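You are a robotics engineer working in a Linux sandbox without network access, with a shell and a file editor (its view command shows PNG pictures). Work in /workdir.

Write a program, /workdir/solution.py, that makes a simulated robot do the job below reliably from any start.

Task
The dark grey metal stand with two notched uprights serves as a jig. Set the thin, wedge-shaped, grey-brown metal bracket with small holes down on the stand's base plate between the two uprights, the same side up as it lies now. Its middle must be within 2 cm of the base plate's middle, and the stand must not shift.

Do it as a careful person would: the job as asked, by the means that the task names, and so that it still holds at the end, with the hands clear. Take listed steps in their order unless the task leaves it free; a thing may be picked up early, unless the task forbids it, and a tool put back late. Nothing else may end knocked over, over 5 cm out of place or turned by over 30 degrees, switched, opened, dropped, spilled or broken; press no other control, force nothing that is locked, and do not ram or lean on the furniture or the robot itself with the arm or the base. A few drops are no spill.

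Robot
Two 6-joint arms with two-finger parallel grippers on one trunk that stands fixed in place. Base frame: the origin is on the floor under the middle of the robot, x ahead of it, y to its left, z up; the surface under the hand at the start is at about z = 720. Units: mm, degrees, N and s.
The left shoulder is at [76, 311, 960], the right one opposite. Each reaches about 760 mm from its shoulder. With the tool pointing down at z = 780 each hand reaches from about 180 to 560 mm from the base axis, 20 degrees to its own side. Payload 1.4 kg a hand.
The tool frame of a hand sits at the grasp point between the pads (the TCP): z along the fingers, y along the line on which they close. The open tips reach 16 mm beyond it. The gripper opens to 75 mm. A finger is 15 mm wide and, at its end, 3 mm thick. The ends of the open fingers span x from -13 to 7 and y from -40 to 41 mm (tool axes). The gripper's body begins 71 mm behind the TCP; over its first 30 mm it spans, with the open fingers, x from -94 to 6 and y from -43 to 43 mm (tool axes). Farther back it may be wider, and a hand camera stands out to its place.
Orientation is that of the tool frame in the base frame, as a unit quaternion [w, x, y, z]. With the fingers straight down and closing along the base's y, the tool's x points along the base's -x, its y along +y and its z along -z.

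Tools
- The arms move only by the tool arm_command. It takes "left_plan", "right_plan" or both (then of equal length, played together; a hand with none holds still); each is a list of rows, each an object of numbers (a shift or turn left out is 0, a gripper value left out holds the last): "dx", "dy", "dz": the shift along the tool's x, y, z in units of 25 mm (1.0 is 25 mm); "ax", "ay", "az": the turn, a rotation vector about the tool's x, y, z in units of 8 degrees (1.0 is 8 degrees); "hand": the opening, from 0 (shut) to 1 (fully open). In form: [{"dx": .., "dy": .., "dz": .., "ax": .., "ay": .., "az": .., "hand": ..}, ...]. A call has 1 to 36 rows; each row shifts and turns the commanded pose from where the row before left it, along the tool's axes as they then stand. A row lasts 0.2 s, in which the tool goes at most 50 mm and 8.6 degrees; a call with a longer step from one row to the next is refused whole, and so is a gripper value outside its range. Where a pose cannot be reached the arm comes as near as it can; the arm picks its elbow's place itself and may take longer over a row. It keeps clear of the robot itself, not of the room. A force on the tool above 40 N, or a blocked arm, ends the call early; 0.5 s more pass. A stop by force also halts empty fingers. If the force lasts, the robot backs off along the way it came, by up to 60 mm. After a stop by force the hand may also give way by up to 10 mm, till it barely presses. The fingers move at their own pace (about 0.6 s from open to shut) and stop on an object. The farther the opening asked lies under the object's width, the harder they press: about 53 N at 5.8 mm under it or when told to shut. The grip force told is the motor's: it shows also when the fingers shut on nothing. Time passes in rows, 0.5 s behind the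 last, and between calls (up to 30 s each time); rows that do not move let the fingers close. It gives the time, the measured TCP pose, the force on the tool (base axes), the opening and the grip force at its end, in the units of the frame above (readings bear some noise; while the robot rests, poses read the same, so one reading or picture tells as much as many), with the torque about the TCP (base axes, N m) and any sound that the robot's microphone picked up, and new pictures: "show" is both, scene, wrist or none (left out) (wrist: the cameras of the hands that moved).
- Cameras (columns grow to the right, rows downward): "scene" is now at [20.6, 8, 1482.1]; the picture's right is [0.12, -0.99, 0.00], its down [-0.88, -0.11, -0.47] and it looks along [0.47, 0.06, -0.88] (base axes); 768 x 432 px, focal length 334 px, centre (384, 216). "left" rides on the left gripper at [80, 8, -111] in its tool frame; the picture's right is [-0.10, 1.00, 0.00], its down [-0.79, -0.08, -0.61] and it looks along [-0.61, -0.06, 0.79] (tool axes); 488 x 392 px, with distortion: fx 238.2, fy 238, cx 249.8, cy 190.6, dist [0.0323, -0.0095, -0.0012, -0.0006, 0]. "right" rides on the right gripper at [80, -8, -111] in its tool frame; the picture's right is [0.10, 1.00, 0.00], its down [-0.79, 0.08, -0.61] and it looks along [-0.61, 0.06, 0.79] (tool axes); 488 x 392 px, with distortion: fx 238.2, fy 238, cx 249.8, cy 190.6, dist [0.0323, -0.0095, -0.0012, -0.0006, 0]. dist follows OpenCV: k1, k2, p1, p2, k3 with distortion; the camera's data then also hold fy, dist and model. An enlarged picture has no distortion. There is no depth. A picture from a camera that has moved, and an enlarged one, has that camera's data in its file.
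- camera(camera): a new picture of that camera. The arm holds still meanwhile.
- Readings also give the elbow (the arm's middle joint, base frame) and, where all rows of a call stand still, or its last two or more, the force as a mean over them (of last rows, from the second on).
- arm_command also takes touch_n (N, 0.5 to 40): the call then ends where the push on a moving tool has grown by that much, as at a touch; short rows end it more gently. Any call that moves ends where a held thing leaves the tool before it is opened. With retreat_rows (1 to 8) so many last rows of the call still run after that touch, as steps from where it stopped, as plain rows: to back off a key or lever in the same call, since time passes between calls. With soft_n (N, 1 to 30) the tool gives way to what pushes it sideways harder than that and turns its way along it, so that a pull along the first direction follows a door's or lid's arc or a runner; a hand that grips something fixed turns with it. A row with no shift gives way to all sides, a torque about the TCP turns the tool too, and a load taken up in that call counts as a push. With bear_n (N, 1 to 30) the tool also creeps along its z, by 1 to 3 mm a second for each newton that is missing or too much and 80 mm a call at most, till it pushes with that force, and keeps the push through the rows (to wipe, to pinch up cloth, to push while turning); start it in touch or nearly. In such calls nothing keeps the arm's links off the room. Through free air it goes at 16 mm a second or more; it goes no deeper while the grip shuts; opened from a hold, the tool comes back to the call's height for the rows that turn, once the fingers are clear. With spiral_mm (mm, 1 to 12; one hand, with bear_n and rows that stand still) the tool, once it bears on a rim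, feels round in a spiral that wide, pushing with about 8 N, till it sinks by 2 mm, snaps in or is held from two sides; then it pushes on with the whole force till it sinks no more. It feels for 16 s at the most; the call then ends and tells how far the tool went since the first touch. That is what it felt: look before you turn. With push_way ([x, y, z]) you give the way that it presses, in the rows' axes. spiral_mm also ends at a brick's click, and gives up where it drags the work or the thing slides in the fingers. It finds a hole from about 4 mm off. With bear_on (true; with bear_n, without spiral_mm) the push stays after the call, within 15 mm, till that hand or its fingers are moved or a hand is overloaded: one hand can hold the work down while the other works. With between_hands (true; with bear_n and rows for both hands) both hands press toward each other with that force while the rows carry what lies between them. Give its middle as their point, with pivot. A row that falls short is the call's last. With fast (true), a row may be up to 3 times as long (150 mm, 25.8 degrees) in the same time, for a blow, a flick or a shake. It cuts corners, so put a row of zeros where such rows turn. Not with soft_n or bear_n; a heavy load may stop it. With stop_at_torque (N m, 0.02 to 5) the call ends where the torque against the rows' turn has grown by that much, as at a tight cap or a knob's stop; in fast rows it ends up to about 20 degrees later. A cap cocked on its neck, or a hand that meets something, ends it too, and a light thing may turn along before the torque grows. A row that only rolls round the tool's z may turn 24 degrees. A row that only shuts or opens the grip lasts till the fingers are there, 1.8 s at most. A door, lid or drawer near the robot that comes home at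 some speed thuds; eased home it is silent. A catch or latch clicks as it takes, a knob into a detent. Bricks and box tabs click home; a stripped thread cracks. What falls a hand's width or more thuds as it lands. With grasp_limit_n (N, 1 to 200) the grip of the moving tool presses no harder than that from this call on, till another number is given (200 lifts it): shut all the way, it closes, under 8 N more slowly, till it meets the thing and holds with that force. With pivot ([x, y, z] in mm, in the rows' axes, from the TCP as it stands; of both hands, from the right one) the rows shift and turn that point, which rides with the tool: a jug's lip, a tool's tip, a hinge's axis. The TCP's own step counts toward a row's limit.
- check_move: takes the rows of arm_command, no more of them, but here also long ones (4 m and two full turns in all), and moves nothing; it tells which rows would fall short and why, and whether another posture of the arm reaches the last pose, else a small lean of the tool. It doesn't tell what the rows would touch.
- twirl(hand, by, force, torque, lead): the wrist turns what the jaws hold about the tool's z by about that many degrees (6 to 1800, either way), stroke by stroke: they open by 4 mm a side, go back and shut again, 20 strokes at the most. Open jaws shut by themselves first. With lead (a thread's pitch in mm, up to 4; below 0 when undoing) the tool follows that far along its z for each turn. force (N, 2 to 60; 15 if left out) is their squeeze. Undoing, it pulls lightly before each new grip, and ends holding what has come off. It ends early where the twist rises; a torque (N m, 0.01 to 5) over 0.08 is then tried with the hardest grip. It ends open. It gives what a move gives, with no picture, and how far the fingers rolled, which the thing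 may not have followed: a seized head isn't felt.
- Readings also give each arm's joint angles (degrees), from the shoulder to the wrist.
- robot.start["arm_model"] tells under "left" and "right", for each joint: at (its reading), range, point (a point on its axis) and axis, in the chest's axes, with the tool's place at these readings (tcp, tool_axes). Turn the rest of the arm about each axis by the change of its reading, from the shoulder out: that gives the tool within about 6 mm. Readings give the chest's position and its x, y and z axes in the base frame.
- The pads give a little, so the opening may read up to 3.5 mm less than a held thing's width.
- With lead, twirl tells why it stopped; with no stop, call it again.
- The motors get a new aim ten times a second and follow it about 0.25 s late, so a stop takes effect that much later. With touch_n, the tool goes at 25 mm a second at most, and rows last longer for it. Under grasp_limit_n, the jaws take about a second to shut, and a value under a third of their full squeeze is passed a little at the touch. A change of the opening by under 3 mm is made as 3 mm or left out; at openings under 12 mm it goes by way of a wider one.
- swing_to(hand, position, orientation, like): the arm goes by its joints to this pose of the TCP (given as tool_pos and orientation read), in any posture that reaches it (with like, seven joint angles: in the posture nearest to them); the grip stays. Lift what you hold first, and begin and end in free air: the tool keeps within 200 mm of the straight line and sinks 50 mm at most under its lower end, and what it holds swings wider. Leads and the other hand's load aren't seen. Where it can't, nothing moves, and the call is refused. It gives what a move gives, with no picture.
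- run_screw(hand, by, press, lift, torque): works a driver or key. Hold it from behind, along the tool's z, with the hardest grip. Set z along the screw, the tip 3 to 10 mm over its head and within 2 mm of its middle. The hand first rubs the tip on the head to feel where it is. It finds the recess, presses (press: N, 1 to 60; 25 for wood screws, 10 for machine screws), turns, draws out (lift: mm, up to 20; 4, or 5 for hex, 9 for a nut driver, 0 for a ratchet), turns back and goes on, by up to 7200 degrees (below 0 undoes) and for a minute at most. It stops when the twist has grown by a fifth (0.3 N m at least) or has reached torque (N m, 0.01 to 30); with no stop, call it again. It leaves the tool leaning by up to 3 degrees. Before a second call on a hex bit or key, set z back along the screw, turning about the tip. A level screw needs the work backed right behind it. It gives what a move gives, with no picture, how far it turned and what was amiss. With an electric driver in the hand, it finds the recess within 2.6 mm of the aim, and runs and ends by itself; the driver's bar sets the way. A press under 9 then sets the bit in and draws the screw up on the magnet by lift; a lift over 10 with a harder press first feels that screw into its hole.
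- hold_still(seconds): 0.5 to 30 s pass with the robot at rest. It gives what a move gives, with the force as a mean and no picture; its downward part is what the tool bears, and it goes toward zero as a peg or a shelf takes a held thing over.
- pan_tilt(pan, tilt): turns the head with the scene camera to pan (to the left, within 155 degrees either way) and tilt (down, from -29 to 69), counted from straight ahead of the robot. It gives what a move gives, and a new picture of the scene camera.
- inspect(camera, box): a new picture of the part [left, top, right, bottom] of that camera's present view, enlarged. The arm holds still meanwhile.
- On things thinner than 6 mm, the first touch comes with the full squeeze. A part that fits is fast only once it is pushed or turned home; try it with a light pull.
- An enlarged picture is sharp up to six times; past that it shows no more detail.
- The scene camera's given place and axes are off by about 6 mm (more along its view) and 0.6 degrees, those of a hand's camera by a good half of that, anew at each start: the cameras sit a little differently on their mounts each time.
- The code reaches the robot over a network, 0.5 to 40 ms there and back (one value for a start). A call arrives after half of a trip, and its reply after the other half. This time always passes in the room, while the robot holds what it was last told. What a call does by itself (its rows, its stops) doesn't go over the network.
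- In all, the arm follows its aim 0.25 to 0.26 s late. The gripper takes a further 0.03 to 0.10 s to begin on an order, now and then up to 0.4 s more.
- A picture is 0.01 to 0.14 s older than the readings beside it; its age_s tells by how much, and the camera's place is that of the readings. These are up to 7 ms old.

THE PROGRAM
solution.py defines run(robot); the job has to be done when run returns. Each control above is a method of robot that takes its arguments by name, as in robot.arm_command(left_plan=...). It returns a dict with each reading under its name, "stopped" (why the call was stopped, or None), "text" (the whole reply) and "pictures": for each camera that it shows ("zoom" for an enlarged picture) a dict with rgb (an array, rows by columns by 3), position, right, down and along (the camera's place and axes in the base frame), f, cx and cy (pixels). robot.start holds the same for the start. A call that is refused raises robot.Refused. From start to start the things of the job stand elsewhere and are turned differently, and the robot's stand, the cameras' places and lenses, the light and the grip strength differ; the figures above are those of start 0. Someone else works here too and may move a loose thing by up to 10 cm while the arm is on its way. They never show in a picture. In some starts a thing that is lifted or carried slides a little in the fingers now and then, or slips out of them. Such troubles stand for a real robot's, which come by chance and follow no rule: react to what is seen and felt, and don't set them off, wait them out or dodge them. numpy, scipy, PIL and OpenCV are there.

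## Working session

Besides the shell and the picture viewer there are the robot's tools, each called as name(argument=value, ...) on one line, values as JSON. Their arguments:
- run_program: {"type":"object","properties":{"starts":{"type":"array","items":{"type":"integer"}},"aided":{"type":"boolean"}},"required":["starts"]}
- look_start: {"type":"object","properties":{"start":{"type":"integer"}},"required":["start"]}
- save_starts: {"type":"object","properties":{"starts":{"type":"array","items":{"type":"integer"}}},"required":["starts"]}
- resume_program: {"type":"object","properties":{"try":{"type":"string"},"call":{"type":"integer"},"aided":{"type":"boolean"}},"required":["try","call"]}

Start 0 reads:
time: 0.0
left_tool_pos: [257.2, 471.0, 996.9]
left_orientation: [-0.002, -0.002, 1.0, 0.007]
left_contact_force: [-1.1, 0.2, -0.8]
left_ft_torque: [0.02, 0.01, 0.0]
left_width: 75.0
left_grip_force: 0.0
left_joint angles: [-35.0, 4.9, 0.0, 95.7, 79.2, 90.7, -34.8]
left_elbow: [95.0, 324.2, 1223.1]
right_tool_pos: [377.6, -115.2, 901.9]
right_orientation: [0.002, -0.001, 1.0, 0.005]
right_contact_force: [1.2, -0.3, 0.2]
right_ft_torque: [0.0, -0.04, -0.01]
right_width: 75.0
right_grip_force: 0.1
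right_joint angles: [26.9, 31.0, 0.0, 82.8, 65.8, 89.6, 26.8]
right_elbow: [198.9, -229.0, 1186.0]
chest position: [0.1, 0.1, 959.9]
chest axes: [[1.0, 0.0, 0.0], [0.0, 1.0, 0.0], [0.0, 0.0, 1.0]]
head pan, tilt: [6.8, 62.0]
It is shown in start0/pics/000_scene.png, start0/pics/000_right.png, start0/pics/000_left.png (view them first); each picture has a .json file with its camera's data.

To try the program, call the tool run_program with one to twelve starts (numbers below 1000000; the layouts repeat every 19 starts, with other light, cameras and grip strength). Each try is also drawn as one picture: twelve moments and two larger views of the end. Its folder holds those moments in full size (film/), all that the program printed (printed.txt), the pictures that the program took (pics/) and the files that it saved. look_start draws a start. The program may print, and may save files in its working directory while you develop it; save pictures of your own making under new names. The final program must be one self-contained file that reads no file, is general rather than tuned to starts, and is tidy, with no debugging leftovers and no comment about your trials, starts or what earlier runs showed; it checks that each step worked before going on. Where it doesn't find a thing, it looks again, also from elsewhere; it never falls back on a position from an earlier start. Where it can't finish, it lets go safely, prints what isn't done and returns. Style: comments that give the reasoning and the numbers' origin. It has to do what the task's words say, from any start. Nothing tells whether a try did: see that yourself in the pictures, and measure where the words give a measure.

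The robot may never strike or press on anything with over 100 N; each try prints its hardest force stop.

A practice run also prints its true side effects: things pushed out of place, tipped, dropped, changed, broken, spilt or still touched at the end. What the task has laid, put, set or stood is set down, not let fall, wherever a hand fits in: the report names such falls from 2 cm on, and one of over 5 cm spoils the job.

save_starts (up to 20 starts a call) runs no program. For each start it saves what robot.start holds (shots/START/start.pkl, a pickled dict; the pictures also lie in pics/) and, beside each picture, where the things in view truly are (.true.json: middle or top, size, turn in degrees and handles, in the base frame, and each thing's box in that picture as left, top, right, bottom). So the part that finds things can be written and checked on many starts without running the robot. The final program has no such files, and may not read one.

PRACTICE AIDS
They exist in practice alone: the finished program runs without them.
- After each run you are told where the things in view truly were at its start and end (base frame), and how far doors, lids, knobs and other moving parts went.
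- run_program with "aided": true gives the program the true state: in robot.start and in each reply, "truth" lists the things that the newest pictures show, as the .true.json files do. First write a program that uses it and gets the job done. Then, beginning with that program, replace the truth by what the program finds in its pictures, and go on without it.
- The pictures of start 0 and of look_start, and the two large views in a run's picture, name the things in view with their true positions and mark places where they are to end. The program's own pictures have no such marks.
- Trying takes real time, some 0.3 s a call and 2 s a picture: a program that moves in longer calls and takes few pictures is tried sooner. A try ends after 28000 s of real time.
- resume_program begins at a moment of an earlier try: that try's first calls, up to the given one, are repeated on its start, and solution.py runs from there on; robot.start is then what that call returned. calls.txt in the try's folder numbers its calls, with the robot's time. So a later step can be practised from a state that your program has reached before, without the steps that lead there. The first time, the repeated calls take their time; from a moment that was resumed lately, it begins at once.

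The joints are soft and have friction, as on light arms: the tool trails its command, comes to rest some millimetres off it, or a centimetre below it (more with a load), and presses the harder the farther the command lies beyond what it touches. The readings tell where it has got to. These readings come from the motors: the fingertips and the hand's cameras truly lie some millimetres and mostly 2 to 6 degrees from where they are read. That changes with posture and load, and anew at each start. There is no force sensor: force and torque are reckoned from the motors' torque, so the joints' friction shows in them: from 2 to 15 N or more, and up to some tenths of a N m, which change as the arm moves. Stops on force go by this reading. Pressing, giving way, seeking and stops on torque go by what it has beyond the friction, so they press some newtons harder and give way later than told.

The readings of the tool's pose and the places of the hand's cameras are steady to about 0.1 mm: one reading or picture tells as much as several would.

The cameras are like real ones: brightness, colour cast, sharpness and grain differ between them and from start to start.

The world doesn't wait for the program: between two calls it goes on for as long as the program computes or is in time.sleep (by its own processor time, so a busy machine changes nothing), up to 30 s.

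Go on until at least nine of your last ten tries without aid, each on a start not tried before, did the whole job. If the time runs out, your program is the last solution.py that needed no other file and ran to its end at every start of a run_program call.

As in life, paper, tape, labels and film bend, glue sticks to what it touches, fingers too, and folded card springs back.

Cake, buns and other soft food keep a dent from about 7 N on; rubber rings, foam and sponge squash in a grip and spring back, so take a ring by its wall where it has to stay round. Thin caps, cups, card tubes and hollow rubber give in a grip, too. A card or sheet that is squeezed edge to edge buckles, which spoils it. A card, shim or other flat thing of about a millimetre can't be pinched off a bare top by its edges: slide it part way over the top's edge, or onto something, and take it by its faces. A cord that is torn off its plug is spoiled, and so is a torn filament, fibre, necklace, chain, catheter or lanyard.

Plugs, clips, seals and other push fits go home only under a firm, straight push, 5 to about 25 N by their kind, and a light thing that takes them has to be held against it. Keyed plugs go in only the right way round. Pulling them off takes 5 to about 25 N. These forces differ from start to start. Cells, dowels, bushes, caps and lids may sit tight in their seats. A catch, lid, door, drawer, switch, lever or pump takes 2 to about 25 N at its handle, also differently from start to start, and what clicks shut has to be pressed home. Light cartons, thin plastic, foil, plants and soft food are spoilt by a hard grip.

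```bash
cd /workdir; ls -laR . | head -50; cat start0/pics/*.json; nproc; python3 -V
```

```text
.:
total 16
drwxr-xr-x  4 agent agent 4096 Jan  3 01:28 .
drwxr-xr-x 22 root  root  4096 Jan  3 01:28 ..
drwxr-xr-x  2 agent agent 4096 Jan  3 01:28 pics
drwxr-xr-x  3 agent agent 4096 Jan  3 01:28 start0

./pics:
total 8
drwxr-xr-x 2 agent agent 4096 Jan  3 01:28 .
drwxr-xr-x 4 agent agent 4096 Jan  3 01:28 ..

./start0:
total 12
drwxr-xr-x 3 agent agent 4096 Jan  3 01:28 .
drwxr-xr-x 4 agent agent 4096 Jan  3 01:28 ..
drwxr-xr-x 2 agent agent 4096 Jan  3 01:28 pics

./start0/pics:
total 1120
drwxr-xr-x 2 agent agent   4096 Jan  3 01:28 .
drwxr-xr-x 3 agent agent   4096 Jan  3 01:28 ..
-rw-r--r-- 1 agent agent    274 Jan  1  1970 000_left.json
-rw-r--r-- 1 agent agent 292177 Jan  1  1970 000_left.png
-rw-r--r-- 1 agent agent    277 Jan  1  1970 000_right.json
-rw-r--r-- 1 agent agent 264467 Jan  1  1970 000_right.png
-rw-r--r-- 1 agent agent    193 Jan  1  1970 000_scene.json
-rw-r--r-- 1 agent agent 561763 Jan  1  1970 000_scene.png
{"position": [177.7, 476.3, 1108.6], "right": [0.0935, 0.9956, 0.0113], "down": [0.7889, -0.081, 0.6092], "along": [0.6074, -0.048, -0.793], "f": 238.2, "cx": 249.8, "cy": 190.6, "fy": 238.0, "dist": [0.0323, -0.0095, -0.0012, -0.0006, 0], "model": "radial", "age_s": 0.045}{"position": [296.6, -124.6, 1012.1], "right": [-0.1009, 0.9948, 0.0084], "down": [0.7847, 0.0744, 0.6153], "along": [0.6116, 0.0687, -0.7882], "f": 238.2, "cx": 249.8, "cy": 190.6, "fy": 238.0, "dist": [0.0323, -0.0095, -0.0012, -0.0006, 0], "model": "radial", "age_s": 0.022}{"position": [20.6, 8.0, 1482.1], "right": [0.1191, -0.9929, 0.0], "down": [-0.8768, -0.1052, -0.4692], "along": [0.4658, 0.0559, -0.8831], "f": 333.5, "cx": 384.0, "cy": 216.0, "age_s": 0.043}2
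Python 3.13.15
```

View /workdir/start0/pics/000_scene.png

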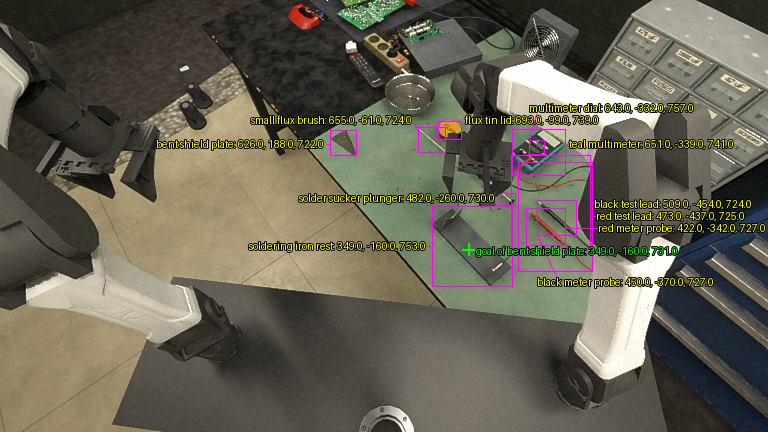

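View /workdir/start0/pics/000_right.png

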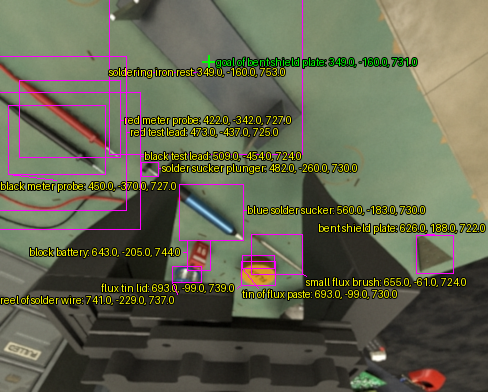

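View /workdir/start0/pics/000_left.png

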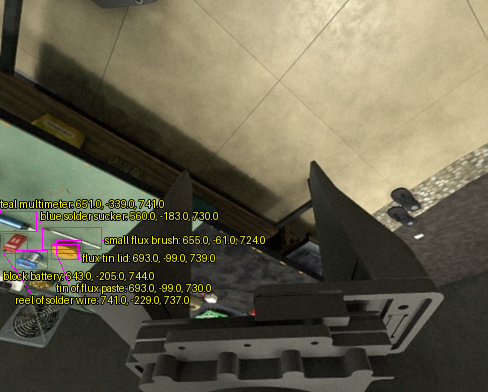

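save_starts(starts=[0,1,2,3,4,5,6,7,8,9,10,11,12,13,14,15,16,17,18])

```text
shots/0: start.pkl, pics/000_scene.true.json, pics/000_right.true.json, pics/000_left.true.json
shots/1: start.pkl, pics/000_scene.true.json, pics/000_right.true.json, pics/000_left.true.json
shots/2: start.pkl, pics/000_scene.true.json, pics/000_right.true.json, pics/000_left.true.json
shots/3: start.pkl, pics/000_scene.true.json, pics/000_right.true.json, pics/000_left.true.json
shots/4: start.pkl, pics/000_scene.true.json, pics/000_right.true.json, pics/000_left.true.json
shots/5: start.pkl, pics/000_scene.true.json, pics/000_right.true.json, pics/000_left.true.json
shots/6: start.pkl, pics/000_scene.true.json, pics/000_right.true.json, pics/000_left.true.json
shots/7: start.pkl, pics/000_scene.true.json, pics/000_right.true.json, pics/000_left.true.json
shots/8: start.pkl, pics/000_scene.true.json, pics/000_right.true.json, pics/000_left.true.json
shots/9: start.pkl, pics/000_scene.true.json, pics/000_right.true.json, pics/000_left.true.json
shots/10: start.pkl, pics/000_scene.true.json, pics/000_right.true.json, pics/000_left.true.json
shots/11: start.pkl, pics/000_scene.true.json, pics/000_right.true.json, pics/000_left.true.json
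shots/12: start.pkl, pics/000_scene.true.json, pics/000_right.true.json, pics/000_left.true.json
shots/13: start.pkl, pics/000_scene.true.json, pics/000_right.true.json, pics/000_left.true.json
shots/14: start.pkl, pics/000_scene.true.json, pics/000_right.true.json, pics/000_left.true.json
shots/15: start.pkl, pics/000_scene.true.json, pics/000_right.true.json, pics/000_left.true.json
shots/16: start.pkl, pics/000_scene.true.json, pics/000_right.true.json, pics/000_left.true.json
shots/17: start.pkl, pics/000_scene.true.json, pics/000_right.true.json, pics/000_left.true.json
shots/18: start.pkl, pics/000_scene.true.json, pics/000_right.true.json, pics/000_left.true.json
```

```bash
cd /workdir; ls shots/0 shots/0/pics; cat shots/0/pics/000_scene.true.json; python3 -c "
import pickle
s=pickle.load(open('shots/0/start.pkl','rb'))
for k,v in s.items():
    if k=='pictures':
        for c,p in v.items(): print(c,{a:(b if a!='rgb' else b.shape) for a,b in p.items()})
    else: print(k,':',v)
"
```

```text
shots/0:
pics
start.pkl

shots/0/pics:
000_left.json
000_left.png
000_left.true.json
000_right.json
000_right.png
000_right.true.json
000_scene.json
000_scene.png
000_scene.true.json
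{"time_s": 0.0, "things": [{"name": "bent shield plate", "centre": [626.0, 188.0, 722.0], "size": [90.0, 56.0, 5.0], "yaw": -135.0, "tilt": 0, "foot_top_z": [720.0, 725.0], "box": [330, 130, 356, 155]}, {"name": "soldering iron rest", "centre": [349.0, -160.0, 753.0], "size": [70.0, 200.0, 67.0], "yaw": -45.0, "tilt": 0, "foot_top_z": [720.0, 787.0], "box": [432, 206, 512, 286]}, {"name": "solder sucker plunger", "centre": [482.0, -260.0, 730.0], "handles": [[476.0, -267.0, 730.0]], "moves": "slides", "axis": [0.71, 0.71, 0.0], "now": -0.0, "shut_open": [0.0, 36.0], "box": [501, 193, 515, 205]}, {"name": "blue solder sucker", "centre": [560.0, -183.0, 730.0], "size": [147.0, 20.0, 20.0], "yaw": -135.0, "tilt": 0, "foot_top_z": [719.0, 740.0]}, {"name": "red meter probe", "centre": [422.0, -342.0, 727.0], "size": [123.0, 14.0, 16.0], "yaw": -135.0, "tilt": 4, "foot_top_z": [716.0, 738.0], "box": [526, 208, 565, 245]}, {"name": "black meter probe", "centre": [450.0, -370.0, 727.0], "size": [123.0, 14.0, 16.0], "yaw": -135.0, "tilt": 2, "foot_top_z": [717.0, 737.0], "box": [537, 200, 576, 235]}, {"name": "block battery", "centre": [643.0, -205.0, 744.0], "size": [26.0, 18.0, 48.0], "yaw": -125.0, "tilt": 0, "foot_top_z": [720.0, 768.0]}, {"name": "small flux brush", "centre": [655.0, -61.0, 724.0], "size": [141.0, 8.0, 8.0], "yaw": -133.0, "tilt": 23, "foot_top_z": [718.0, 729.0], "box": [418, 127, 445, 152]}, {"name": "flux tin lid", "centre": [693.0, -99.0, 739.0], "size": [66.0, 64.0, 8.0], "yaw": -135.0, "tilt": 0, "foot_top_z": [735.0, 743.0], "box": [438, 121, 461, 139]}, {"name": "tin of flux paste", "centre": [693.0, -99.0, 730.0], "size": [60.0, 60.0, 20.0], "yaw": -135.0, "tilt": 0, "foot_top_z": [720.0, 740.0]}, {"name": "multimeter dial", "centre": [643.0, -332.0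, 757.0], "handles": [[643.0, -332.0, 762.0]], "moves": "turns", "axis": [0.0, 0.0, -1.0], "pivot": [643.0, -332.0, 751.0], "now": 0.0, "shut_open": [0.0, 180.0], "box": [529, 140, 544, 154]}, {"name": "red test lead", "centre": [473.0, -437.0, 725.0], "corners": [[571.0, -479.0, 722.0], [573.0, -286.0, 746.0], [318.0, -445.0, 722.0], [481.0, -530.0, 722.0]], "top_z": 759.0, "box": [518, 162, 592, 271]}, {"name": "teal multimeter", "centre": [651.0, -339.0, 741.0], "size": [82.0, 150.0, 42.0], "yaw": -135.0, "tilt": 0, "foot_top_z": [720.0, 762.0], "box": [512, 129, 565, 175]}, {"name": "black test lead", "centre": [509.0, -454.0, 724.0], "corners": [[495.0, -597.0, 722.0], [620.0, -482.0, 722.0], [570.0, -248.0, 729.0], [358.0, -496.0, 722.0]], "top_z": 759.0, "box": [511, 155, 590, 249]}, {"name": "reel of solder wire", "centre": [741.0, -229.0, 737.0], "size": [78.0, 63.0, 35.0], "yaw": -135.0, "tilt": 0, "foot_top_z": [720.0, 755.0]}]}stopped : None
text : time: 0.0
left_tool_pos: [257.2, 471.0, 996.9]
left_orientation: [-0.002, -0.002, 1.0, 0.007]
left_contact_force: [-1.1, 0.2, -0.8]
left_ft_torque: [0.02, 0.01, 0.0]
left_width: 75.0
left_grip_force: 0.0
left_joint angles: [-35.0, 4.9, 0.0, 95.7, 79.2, 90.7, -34.8]
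left_elbow: [95.0, 324.2, 1223.1]
right_tool_pos: [377.6, -115.2, 901.9]
right_orientation: [0.002, -0.001, 1.0, 0.005]
right_contact_force: [1.2, -0.3, 0.2]
right_ft_torque: [0.0, -0.04, -0.01]
right_width: 75.0
right_grip_force: 0.1
right_joint angles: [26.9, 31.0, 0.0, 82.8, 65.8, 89.6, 26.8]
right_elbow: [198.9, -229.0, 1186.0]
chest position: [0.1, 0.1, 959.9]
chest axes: [[1.0, 0.0, 0.0], [0.0, 1.0, 0.0], [0.0, 0.0, 1.0]]
head pan, tilt: [6.8, 62.0]
time : 0.0
left_tool_pos : [257.2, 471.0, 996.9]
left_orientation : [-0.002, -0.002, 1.0, 0.007]
left_contact_force : [-1.1, 0.2, -0.8]
left_ft_torque : [0.02, 0.01, 0.0]
left_width : 75.0
left_grip_force : 0.0
left_joint angles : [-35.0, 4.9, 0.0, 95.7, 79.2, 90.7, -34.8]
left_elbow : [95.0, 324.2, 1223.1]
right_tool_pos : [377.6, -115.2, 901.9]
right_orientation : [0.002, -0.001, 1.0, 0.005]
right_contact_force : [1.2, -0.3, 0.2]
right_ft_torque : [0.0, -0.04, -0.01]
right_width : 75.0
right_grip_force : 0.1
right_joint angles : [26.9, 31.0, 0.0, 82.8, 65.8, 89.6, 26.8]
right_elbow : [198.9, -229.0, 1186.0]
chest position : [0.1, 0.1, 959.9]
chest axes : [[1.0, 0.0, 0.0], [0.0, 1.0, 0.0], [0.0, 0.0, 1.0]]
head pan, tilt : [6.8, 62.0]
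scene {'position': array([  20.6,    8. , 1482.1]), 'right': array([ 0.1191, -0.9929,  0.    ]), 'down': array([-0.8768, -0.1052, -0.4692]), 'along': array([ 0.4658,  0.0559, -0.8831]), 'f': 333.5, 'cx': 384.0, 'cy': 216.0, 'age_s': 0.043, 'rgb': (432, 768, 3)}
right {'position': array([ 296.6, -124.6, 1012.1]), 'right': array([-0.1009,  0.9948,  0.0084]), 'down': array([0.7847, 0.0744, 0.6153]), 'along': array([ 0.6116,  0.0687, -0.7882]), 'f': 238.2, 'cx': 249.8, 'cy': 190.6, 'fy': 238.0, 'dist': array([ 0.0323, -0.0095, -0.0012, -0.0006,  0.    ]), 'model': 'radial', 'age_s': 0.022, 'rgb': (392, 488, 3)}
left {'position': array([ 177.7,  476.3, 1108.6]), 'right': array([0.0935, 0.9956, 0.0113]), 'down': array([ 0.7889, -0.081 ,  0.6092]), 'along': array([ 0.6074, -0.048 , -0.793 ]), 'f': 238.2, 'cx': 249.8, 'cy': 190.6, 'fy': 238.0, 'dist': array([ 0.0323, -0.0095, -0.0012, -0.0006,  0.    ]), 'model': 'radial', 'age_s': 0.045, 'rgb': (392, 488, 3)}
arm_model : {'left': {'at': [-34.98, 4.87, 0.0, 95.65, 79.17, 90.71, -34.8], 'range': [[-148.0, 173.0], [-88.0, 118.0], [0.0, 0.0], [2.0, 175.0], [-88.0, 88.0], [2.0, 178.0], [-118.0, 118.0]], 'point': [[60.0, 300.0, -40.9], [76.4, 311.4, 0.0], [76.4, 311.4, 0.0], [94.8, 324.3, 263.0], [301.1, 468.7, 277.3], [333.8, 491.5, 203.5], [301.3, 469.4, 168.0]], 'axis': [[0.0, 0.0, -1.0], [-0.5732, 0.8194, 0.0], [0.0, 0.0, 0.0], [-0.5732, 0.8194, 0.0], [-0.5732, 0.8194, 0.0], [0.8194, 0.5732, 0.0053], [0.0027, -0.0131, 0.9999]], 'slides': [False, False, False, False, False, False, False], 'tcp': [257.0, 471.0, 37.1], 'tool_axes': [[-1.0, -0.0032, 0.0026], [-0.0031, 0.9999, 0.0131], [-0.0027, 0.0131, -0.9999]]}, 'right': {'at': [26.92, 30.99, 0.0, 82.82, 65.76, 89.55, 26.78], 'range': [[-148.0, 173.0], [-88.0, 118.0], [0.0, 0.0], [2.0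, 175.0], [-88.0, 88.0], [2.0, 178.0], [-118.0, 118.0]], 'point': [[60.0, -300.0, -40.9], [77.8, -290.9, 0.0], [77.8, -290.9, 0.0], [199.0, -229.4, 226.3], [420.5, -116.9, 182.3], [456.2, -98.8, 108.6], [421.1, -116.3, 73.0]], 'axis': [[0.0, 0.0, 1.0], [-0.4527, 0.8917, 0.0], [0.0, 0.0, 0.0], [-0.4527, 0.8917, 0.0], [-0.4527, 0.8917, 0.0], [-0.8916, -0.4527, -0.0075], [0.0031, 0.0104, -0.9999]], 'slides': [False, False, False, False, False, False, False], 'tcp': [377.5, -115.1, -58.1], 'tool_axes': [[-1.0, -0.0025, -0.0031], [-0.0025, 0.9999, 0.0104], [0.0031, 0.0104, -0.9999]]}}
```

```bash
cd /workdir; mkdir -p v; python3 -c "
import pickle,json,numpy as np,cv2
ims=[]
for i in range(19):
    s=pickle.load(open(f'shots/{i}/start.pkl','rb'))
    T={}
    for c in ['scene','left','right']:
        for t in json.load(open(f'shots/{i}/pics/000_{c}.true.json'))['things']: T[t['name']]=t
    print(i,s['left_tool_pos'],s['right_tool_pos'],s['head pan, tilt'],s['chest position'],s['pictures']['scene']['f'])
    for n in ['bent shield plate','soldering iron rest']:
        print('    ',T.get(n))
    print('   ',[n for n in T])
    im=s['pictures']['scene']['rgb'][:,:,::-1].copy()
    cv2.putText(im,str(i),(10,30),0,1,(0,0,255),2)
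    ims.append(im)
ims.append(ims[0]*0)
for k in range(5):
    a=ims[4*k:4*k+4]
    cv2.imwrite(f'v/m{k}.png',np.vstack([np.hstack(a[:2]),np.hstack(a[2:])]))
"
```

```text
0 [257.2, 471.0, 996.9] [377.6, -115.2, 901.9] [6.8, 62.0] [0.1, 0.1, 959.9] 333.5
     {'name': 'bent shield plate', 'centre': [626.0, 188.0, 722.0], 'size': [90.0, 56.0, 5.0], 'yaw': -135.0, 'tilt': 0, 'foot_top_z': [720.0, 725.0], 'box': [416, 235, 453, 273]}
     {'name': 'soldering iron rest', 'centre': [349.0, -160.0, 753.0], 'size': [70.0, 200.0, 67.0], 'yaw': -45.0, 'tilt': 0, 'foot_top_z': [720.0, 787.0], 'box': [109, -15, 302, 154]}
    ['bent shield plate', 'soldering iron rest', 'solder sucker plunger', 'blue solder sucker', 'red meter probe', 'black meter probe', 'block battery', 'small flux brush', 'flux tin lid', 'tin of flux paste', 'multimeter dial', 'red test lead', 'teal multimeter', 'black test lead', 'reel of solder wire']
1 [372.6, 130.8, 902.3] [361.0, -158.3, 932.9] [-3.4, 65.1] [0.1, 0.1, 959.9] 298.8
     {'name': 'bent shield plate', 'centre': [657.0, 114.0, 722.0], 'size': [90.0, 56.0, 5.0], 'yaw': -135.0, 'tilt': 0, 'foot_top_z': [720.0, 725.0]}
     {'name': 'soldering iron rest', 'centre': [361.0, -144.0, 753.0], 'size': [70.0, 200.0, 67.0], 'yaw': -45.0, 'tilt': 0, 'foot_top_z': [720.0, 787.0], 'box': [191, -14, 332, 163]}
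    ['bent shield plate', 'soldering iron rest', 'solder sucker plunger', 'blue solder sucker', 'red meter probe', 'block battery', 'black meter probe', 'small flux brush', 'flux tin lid', 'tin of flux paste', 'multimeter dial', 'red test lead', 'teal multimeter', 'black test lead', 'reel of solder wire']
2 [268.3, 458.2, 997.0] [295.3, -155.3, 1012.1] [-21.9, 58.0] [0.1, -0.0, 959.8] 277.3
     {'name': 'bent shield plate', 'centre': [595.0, 120.0, 722.0], 'size': [90.0, 56.0, 5.0], 'yaw': -135.0, 'tilt': 0, 'foot_top_z': [720.0, 725.0]}
     {'name': 'soldering iron rest', 'centre': [347.0, -156.0, 753.0], 'size': [70.0, 200.0, 67.0], 'yaw': -45.0, 'tilt': 0, 'foot_top_z': [720.0, 787.0], 'box': [182, 31, 293, 167]}
    ['bent shield plate', 'soldering iron rest', 'solder sucker plunger', 'blue solder sucker', 'red meter probe', 'black meter probe']
3 [306.2, 134.2, 998.0] [252.9, -101.4, 1009.3] [-12.7, 50.3] [-0.1, -0.2, 960.0] 325.2
     {'name': 'bent shield plate', 'centre': [596.0, 111.0, 722.0], 'size': [90.0, 56.0, 5.0], 'yaw': -135.0, 'tilt': 0, 'foot_top_z': [720.0, 725.0]}
     {'name': 'soldering iron rest', 'centre': [598.0, -93.0, 753.0], 'size': [70.0, 200.0, 67.0], 'yaw': -45.0, 'tilt': 0, 'foot_top_z': [720.0, 787.0], 'box': [185, 196, 263, 270]}
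    ['bent shield plate', 'soldering iron rest']
4 [288.3, 422.3, 993.9] [284.4, -174.3, 993.7] [-40.1, 68.1] [-0.1, 0.1, 960.1] 278.7
     {'name': 'bent shield plate', 'centre': [490.0, -5.0, 722.0], 'size': [90.0, 56.0, 5.0], 'yaw': -135.0, 'tilt': 0, 'foot_top_z': [720.0, 725.0], 'box': [309, 166, 343, 189]}
     {'name': 'soldering iron rest', 'centre': [321.0, -154.0, 753.0], 'size': [70.0, 200.0, 67.0], 'yaw': -45.0, 'tilt': 0, 'foot_top_z': [720.0, 787.0], 'box': [190, 10, 311, 155]}
    ['bent shield plate', 'soldering iron rest', 'solder sucker plunger', 'red meter probe', 'blue solder sucker', 'black meter probe', 'block battery', 'red test lead', 'small flux brush']
5 [300.3, 148.2, 983.0] [311.9, -117.3, 954.5] [-1.4, 65.5] [0.1, 0.0, 960.0] 286.7
     {'name': 'bent shield plate', 'centre': [513.0, 88.0, 722.0], 'size': [90.0, 56.0, 5.0], 'yaw': -135.0, 'tilt': 0, 'foot_top_z': [720.0, 725.0], 'box': [330, 177, 364, 206]}
     {'name': 'soldering iron rest', 'centre': [477.0, -125.0, 753.0], 'size': [70.0, 200.0, 67.0], 'yaw': -45.0, 'tilt': 0, 'foot_top_z': [720.0, 787.0], 'box': [167, 122, 279, 233]}
    ['bent shield plate', 'soldering iron rest', 'solder sucker plunger', 'blue solder sucker', 'red meter probe', 'black meter probe', 'block battery', 'small flux brush']
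6 [277.7, 447.3, 960.7] [294.9, -157.1, 972.9] [-9.3, 47.5] [0.0, 0.2, 960.0] 312.2
     {'name': 'bent shield plate', 'centre': [523.0, 100.0, 722.0], 'size': [90.0, 56.0, 5.0], 'yaw': -135.0, 'tilt': 0, 'foot_top_z': [720.0, 725.0], 'box': [351, 188, 382, 220]}
     {'name': 'soldering iron rest', 'centre': [473.0, -196.0, 753.0], 'size': [70.0, 200.0, 67.0], 'yaw': -45.0, 'tilt': 0, 'foot_top_z': [720.0, 787.0], 'box': [157, 121, 264, 228]}
    ['bent shield plate', 'soldering iron rest', 'red meter probe', 'blue solder sucker', 'black meter probe']
7 [326.2, 66.7, 932.7] [324.6, -224.6, 965.0] [-46.7, 68.8] [-0.1, 0.0, 959.8] 264.0
     {'name': 'bent shield plate', 'centre': [536.0, -48.0, 722.0], 'size': [90.0, 56.0, 5.0], 'yaw': -135.0, 'tilt': 0, 'foot_top_z': [720.0, 725.0], 'box': [335, 192, 365, 219]}
     {'name': 'soldering iron rest', 'centre': [281.0, -127.0, 753.0], 'size': [70.0, 200.0, 67.0], 'yaw': -45.0, 'tilt': 0, 'foot_top_z': [720.0, 787.0], 'box': [270, -15, 413, 131]}
    ['bent shield plate', 'soldering iron rest', 'solder sucker plunger', 'solder sucker release button', 'red meter probe', 'blue solder sucker', 'black meter probe', 'block battery', 'red test lead', 'multimeter dial', 'black test lead', 'small flux brush', 'teal multimeter', 'flux tin lid', 'tin of flux paste', 'reel of solder wire']
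8 [368.2, 144.9, 937.4] [289.8, -164.5, 994.9] [1.6, 56.1] [0.2, -0.2, 960.1] 323.9
     {'name': 'bent shield plate', 'centre': [518.0, -48.0, 722.0], 'size': [90.0, 56.0, 5.0], 'yaw': -135.0, 'tilt': 0, 'foot_top_z': [720.0, 725.0], 'box': [283, 188, 303, 223]}
     {'name': 'soldering iron rest', 'centre': [373.0, -23.0, 753.0], 'size': [70.0, 200.0, 67.0], 'yaw': -45.0, 'tilt': 0, 'foot_top_z': [720.0, 787.0], 'box': [277, 80, 376, 199]}
    ['bent shield plate', 'soldering iron rest', 'solder sucker plunger', 'solder sucker release button', 'red meter probe', 'black meter probe', 'blue solder sucker', 'small flux brush', 'red test lead', 'block battery']
9 [363.6, 474.2, 931.6] [313.6, -238.4, 958.9] [-5.5, 66.9] [0.1, 0.1, 959.9] 352.3
     {'name': 'bent shield plate', 'centre': [571.0, 49.0, 722.0], 'size': [90.0, 56.0, 5.0], 'yaw': -135.0, 'tilt': 0, 'foot_top_z': [720.0, 725.0], 'box': [364, 216, 388, 238]}
     {'name': 'soldering iron rest', 'centre': [373.0, -226.0, 753.0], 'size': [70.0, 200.0, 67.0], 'yaw': -45.0, 'tilt': 0, 'foot_top_z': [720.0, 787.0], 'box': [187, 48, 305, 191]}
    ['bent shield plate', 'soldering iron rest', 'solder sucker plunger', 'solder sucker release button', 'red meter probe', 'blue solder sucker', 'black meter probe', 'red test lead', 'block battery', 'black test lead', 'small flux brush', 'teal multimeter', 'flux tin lid']
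10 [317.4, 105.7, 976.8] [361.7, -222.4, 972.3] [14.2, 49.5] [-0.1, 0.1, 959.9] 324.1
     {'name': 'bent shield plate', 'centre': [602.0, -110.0, 722.0], 'size': [90.0, 56.0, 5.0], 'yaw': -135.0, 'tilt': 0, 'foot_top_z': [720.0, 725.0], 'box': [274, 186, 306, 218]}
     {'name': 'soldering iron rest', 'centre': [495.0, -85.0, 753.0], 'size': [70.0, 200.0, 67.0], 'yaw': -45.0, 'tilt': 0, 'foot_top_z': [720.0, 787.0], 'box': [264, 103, 357, 200]}
    ['bent shield plate', 'soldering iron rest', 'solder sucker plunger', 'red meter probe', 'blue solder sucker', 'black meter probe', 'red test lead', 'block battery', 'small flux brush']
11 [355.0, 487.4, 904.1] [361.4, -212.3, 927.4] [-19.5, 48.9] [0.1, 0.1, 959.9] 344.3
     {'name': 'bent shield plate', 'centre': [589.0, 105.0, 722.0], 'size': [90.0, 56.0, 5.0], 'yaw': -135.0, 'tilt': 0, 'foot_top_z': [720.0, 725.0], 'box': [393, 224, 423, 259]}
     {'name': 'soldering iron rest', 'centre': [503.0, -258.0, 753.0], 'size': [70.0, 200.0, 67.0], 'yaw': -45.0, 'tilt': 0, 'foot_top_z': [720.0, 787.0], 'box': [150, 116, 267, 241]}
    ['bent shield plate', 'soldering iron rest', 'solder sucker plunger', 'blue solder sucker', 'red meter probe', 'black meter probe', 'block battery', 'small flux brush', 'flux tin lid', 'red test lead', 'tin of flux paste', 'multimeter dial', 'black test lead', 'teal multimeter']
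12 [330.9, 517.7, 950.3] [304.7, -135.3, 1013.0] [-8.9, 54.8] [0.1, 0.1, 960.0] 272.1
     {'name': 'bent shield plate', 'centre': [600.0, 97.0, 722.0], 'size': [90.0, 56.0, 5.0], 'yaw': -135.0, 'tilt': 0, 'foot_top_z': [720.0, 725.0]}
     {'name': 'soldering iron rest', 'centre': [388.0, -124.0, 753.0], 'size': [70.0, 200.0, 67.0], 'yaw': -45.0, 'tilt': 0, 'foot_top_z': [720.0, 787.0], 'box': [204, 60, 303, 186]}
    ['bent shield plate', 'soldering iron rest', 'solder sucker plunger', 'red meter probe', 'blue solder sucker', 'black meter probe']
13 [320.0, 91.4, 948.4] [283.7, -175.1, 1003.8] [11.2, 68.8] [-0.2, -0.1, 959.9] 325.1
     {'name': 'bent shield plate', 'centre': [465.0, -30.0, 722.0], 'size': [90.0, 56.0, 5.0], 'yaw': -135.0, 'tilt': 0, 'foot_top_z': [720.0, 725.0], 'box': [301, 150, 335, 183]}
     {'name': 'soldering iron rest', 'centre': [381.0, -170.0, 753.0], 'size': [70.0, 200.0, 67.0], 'yaw': -45.0, 'tilt': 0, 'foot_top_z': [720.0, 787.0], 'box': [187, 54, 295, 179]}
    ['bent shield plate', 'soldering iron rest', 'solder sucker release button', 'solder sucker plunger', 'red meter probe', 'blue solder sucker', 'black meter probe']
14 [310.7, 124.9, 1003.4] [299.0, -146.7, 977.7] [-24.4, 66.9] [-0.0, 0.0, 960.2] 272.2
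     {'name': 'bent shield plate', 'centre': [503.0, 66.0, 722.0], 'size': [90.0, 56.0, 5.0], 'yaw': -135.0, 'tilt': 0, 'foot_top_z': [720.0, 725.0], 'box': [330, 182, 361, 209]}
     {'name': 'soldering iron rest', 'centre': [464.0, -119.0, 753.0], 'size': [70.0, 200.0, 67.0], 'yaw': -45.0, 'tilt': 0, 'foot_top_z': [720.0, 787.0], 'box': [198, 126, 296, 230]}
    ['bent shield plate', 'soldering iron rest', 'solder sucker plunger', 'red meter probe', 'black meter probe', 'blue solder sucker']
15 [390.9, 188.2, 901.9] [258.5, -85.8, 997.2] [19.9, 47.9] [0.2, 0.1, 959.9] 291.2
     {'name': 'bent shield plate', 'centre': [628.0, 93.0, 722.0], 'size': [90.0, 56.0, 5.0], 'yaw': -135.0, 'tilt': 0, 'foot_top_z': [720.0, 725.0]}
     {'name': 'soldering iron rest', 'centre': [501.0, -98.0, 753.0], 'size': [70.0, 200.0, 67.0], 'yaw': -45.0, 'tilt': 0, 'foot_top_z': [720.0, 787.0], 'box': [194, 159, 281, 250]}
    ['bent shield plate', 'soldering iron rest']
16 [322.9, 89.1, 901.5] [343.3, -192.8, 959.8] [1.1, 65.8] [-0.0, -0.0, 960.0] 303.8
     {'name': 'bent shield plate', 'centre': [604.0, -10.0, 722.0], 'size': [90.0, 56.0, 5.0], 'yaw': -135.0, 'tilt': 0, 'foot_top_z': [720.0, 725.0]}
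     {'name': 'soldering iron rest', 'centre': [522.0, -180.0, 753.0], 'size': [70.0, 200.0, 67.0], 'yaw': -45.0, 'tilt': 0, 'foot_top_z': [720.0, 787.0], 'box': [190, 133, 293, 237]}
    ['bent shield plate', 'soldering iron rest', 'solder sucker release button', 'solder sucker plunger', 'blue solder sucker', 'red meter probe', 'black meter probe', 'block battery', 'small flux brush', 'flux tin lid', 'red test lead', 'multimeter dial', 'tin of flux paste', 'teal multimeter', 'black test lead']
17 [330.3, 52.3, 901.9] [319.6, -231.9, 941.9] [-20.7, 66.9] [-0.1, 0.1, 959.9] 317.7
     {'name': 'bent shield plate', 'centre': [588.0, -59.0, 722.0], 'size': [90.0, 56.0, 5.0], 'yaw': -135.0, 'tilt': 0, 'foot_top_z': [720.0, 725.0]}
     {'name': 'soldering iron rest', 'centre': [453.0, -179.0, 753.0], 'size': [70.0, 200.0, 67.0], 'yaw': -45.0, 'tilt': 0, 'foot_top_z': [720.0, 787.0], 'box': [218, 116, 309, 237]}
    ['bent shield plate', 'soldering iron rest', 'red meter probe', 'solder sucker plunger', 'solder sucker release button', 'black meter probe', 'blue solder sucker', 'red test lead', 'black test lead', 'block battery', 'multimeter dial', 'small flux brush', 'teal multimeter']
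18 [269.2, 452.6, 1004.1] [293.4, -159.1, 980.5] [5.1, 52.9] [-0.1, -0.1, 960.0] 295.9
     {'name': 'bent shield plate', 'centre': [600.0, 72.0, 722.0], 'size': [90.0, 56.0, 5.0], 'yaw': -135.0, 'tilt': 0, 'foot_top_z': [720.0, 725.0]}
     {'name': 'soldering iron rest', 'centre': [533.0, -130.0, 753.0], 'size': [70.0, 200.0, 67.0], 'yaw': -45.0, 'tilt': 0, 'foot_top_z': [720.0, 787.0], 'box': [207, 159, 296, 249]}
    ['bent shield plate', 'soldering iron rest', 'red meter probe', 'blue solder sucker', 'black meter probe']
```

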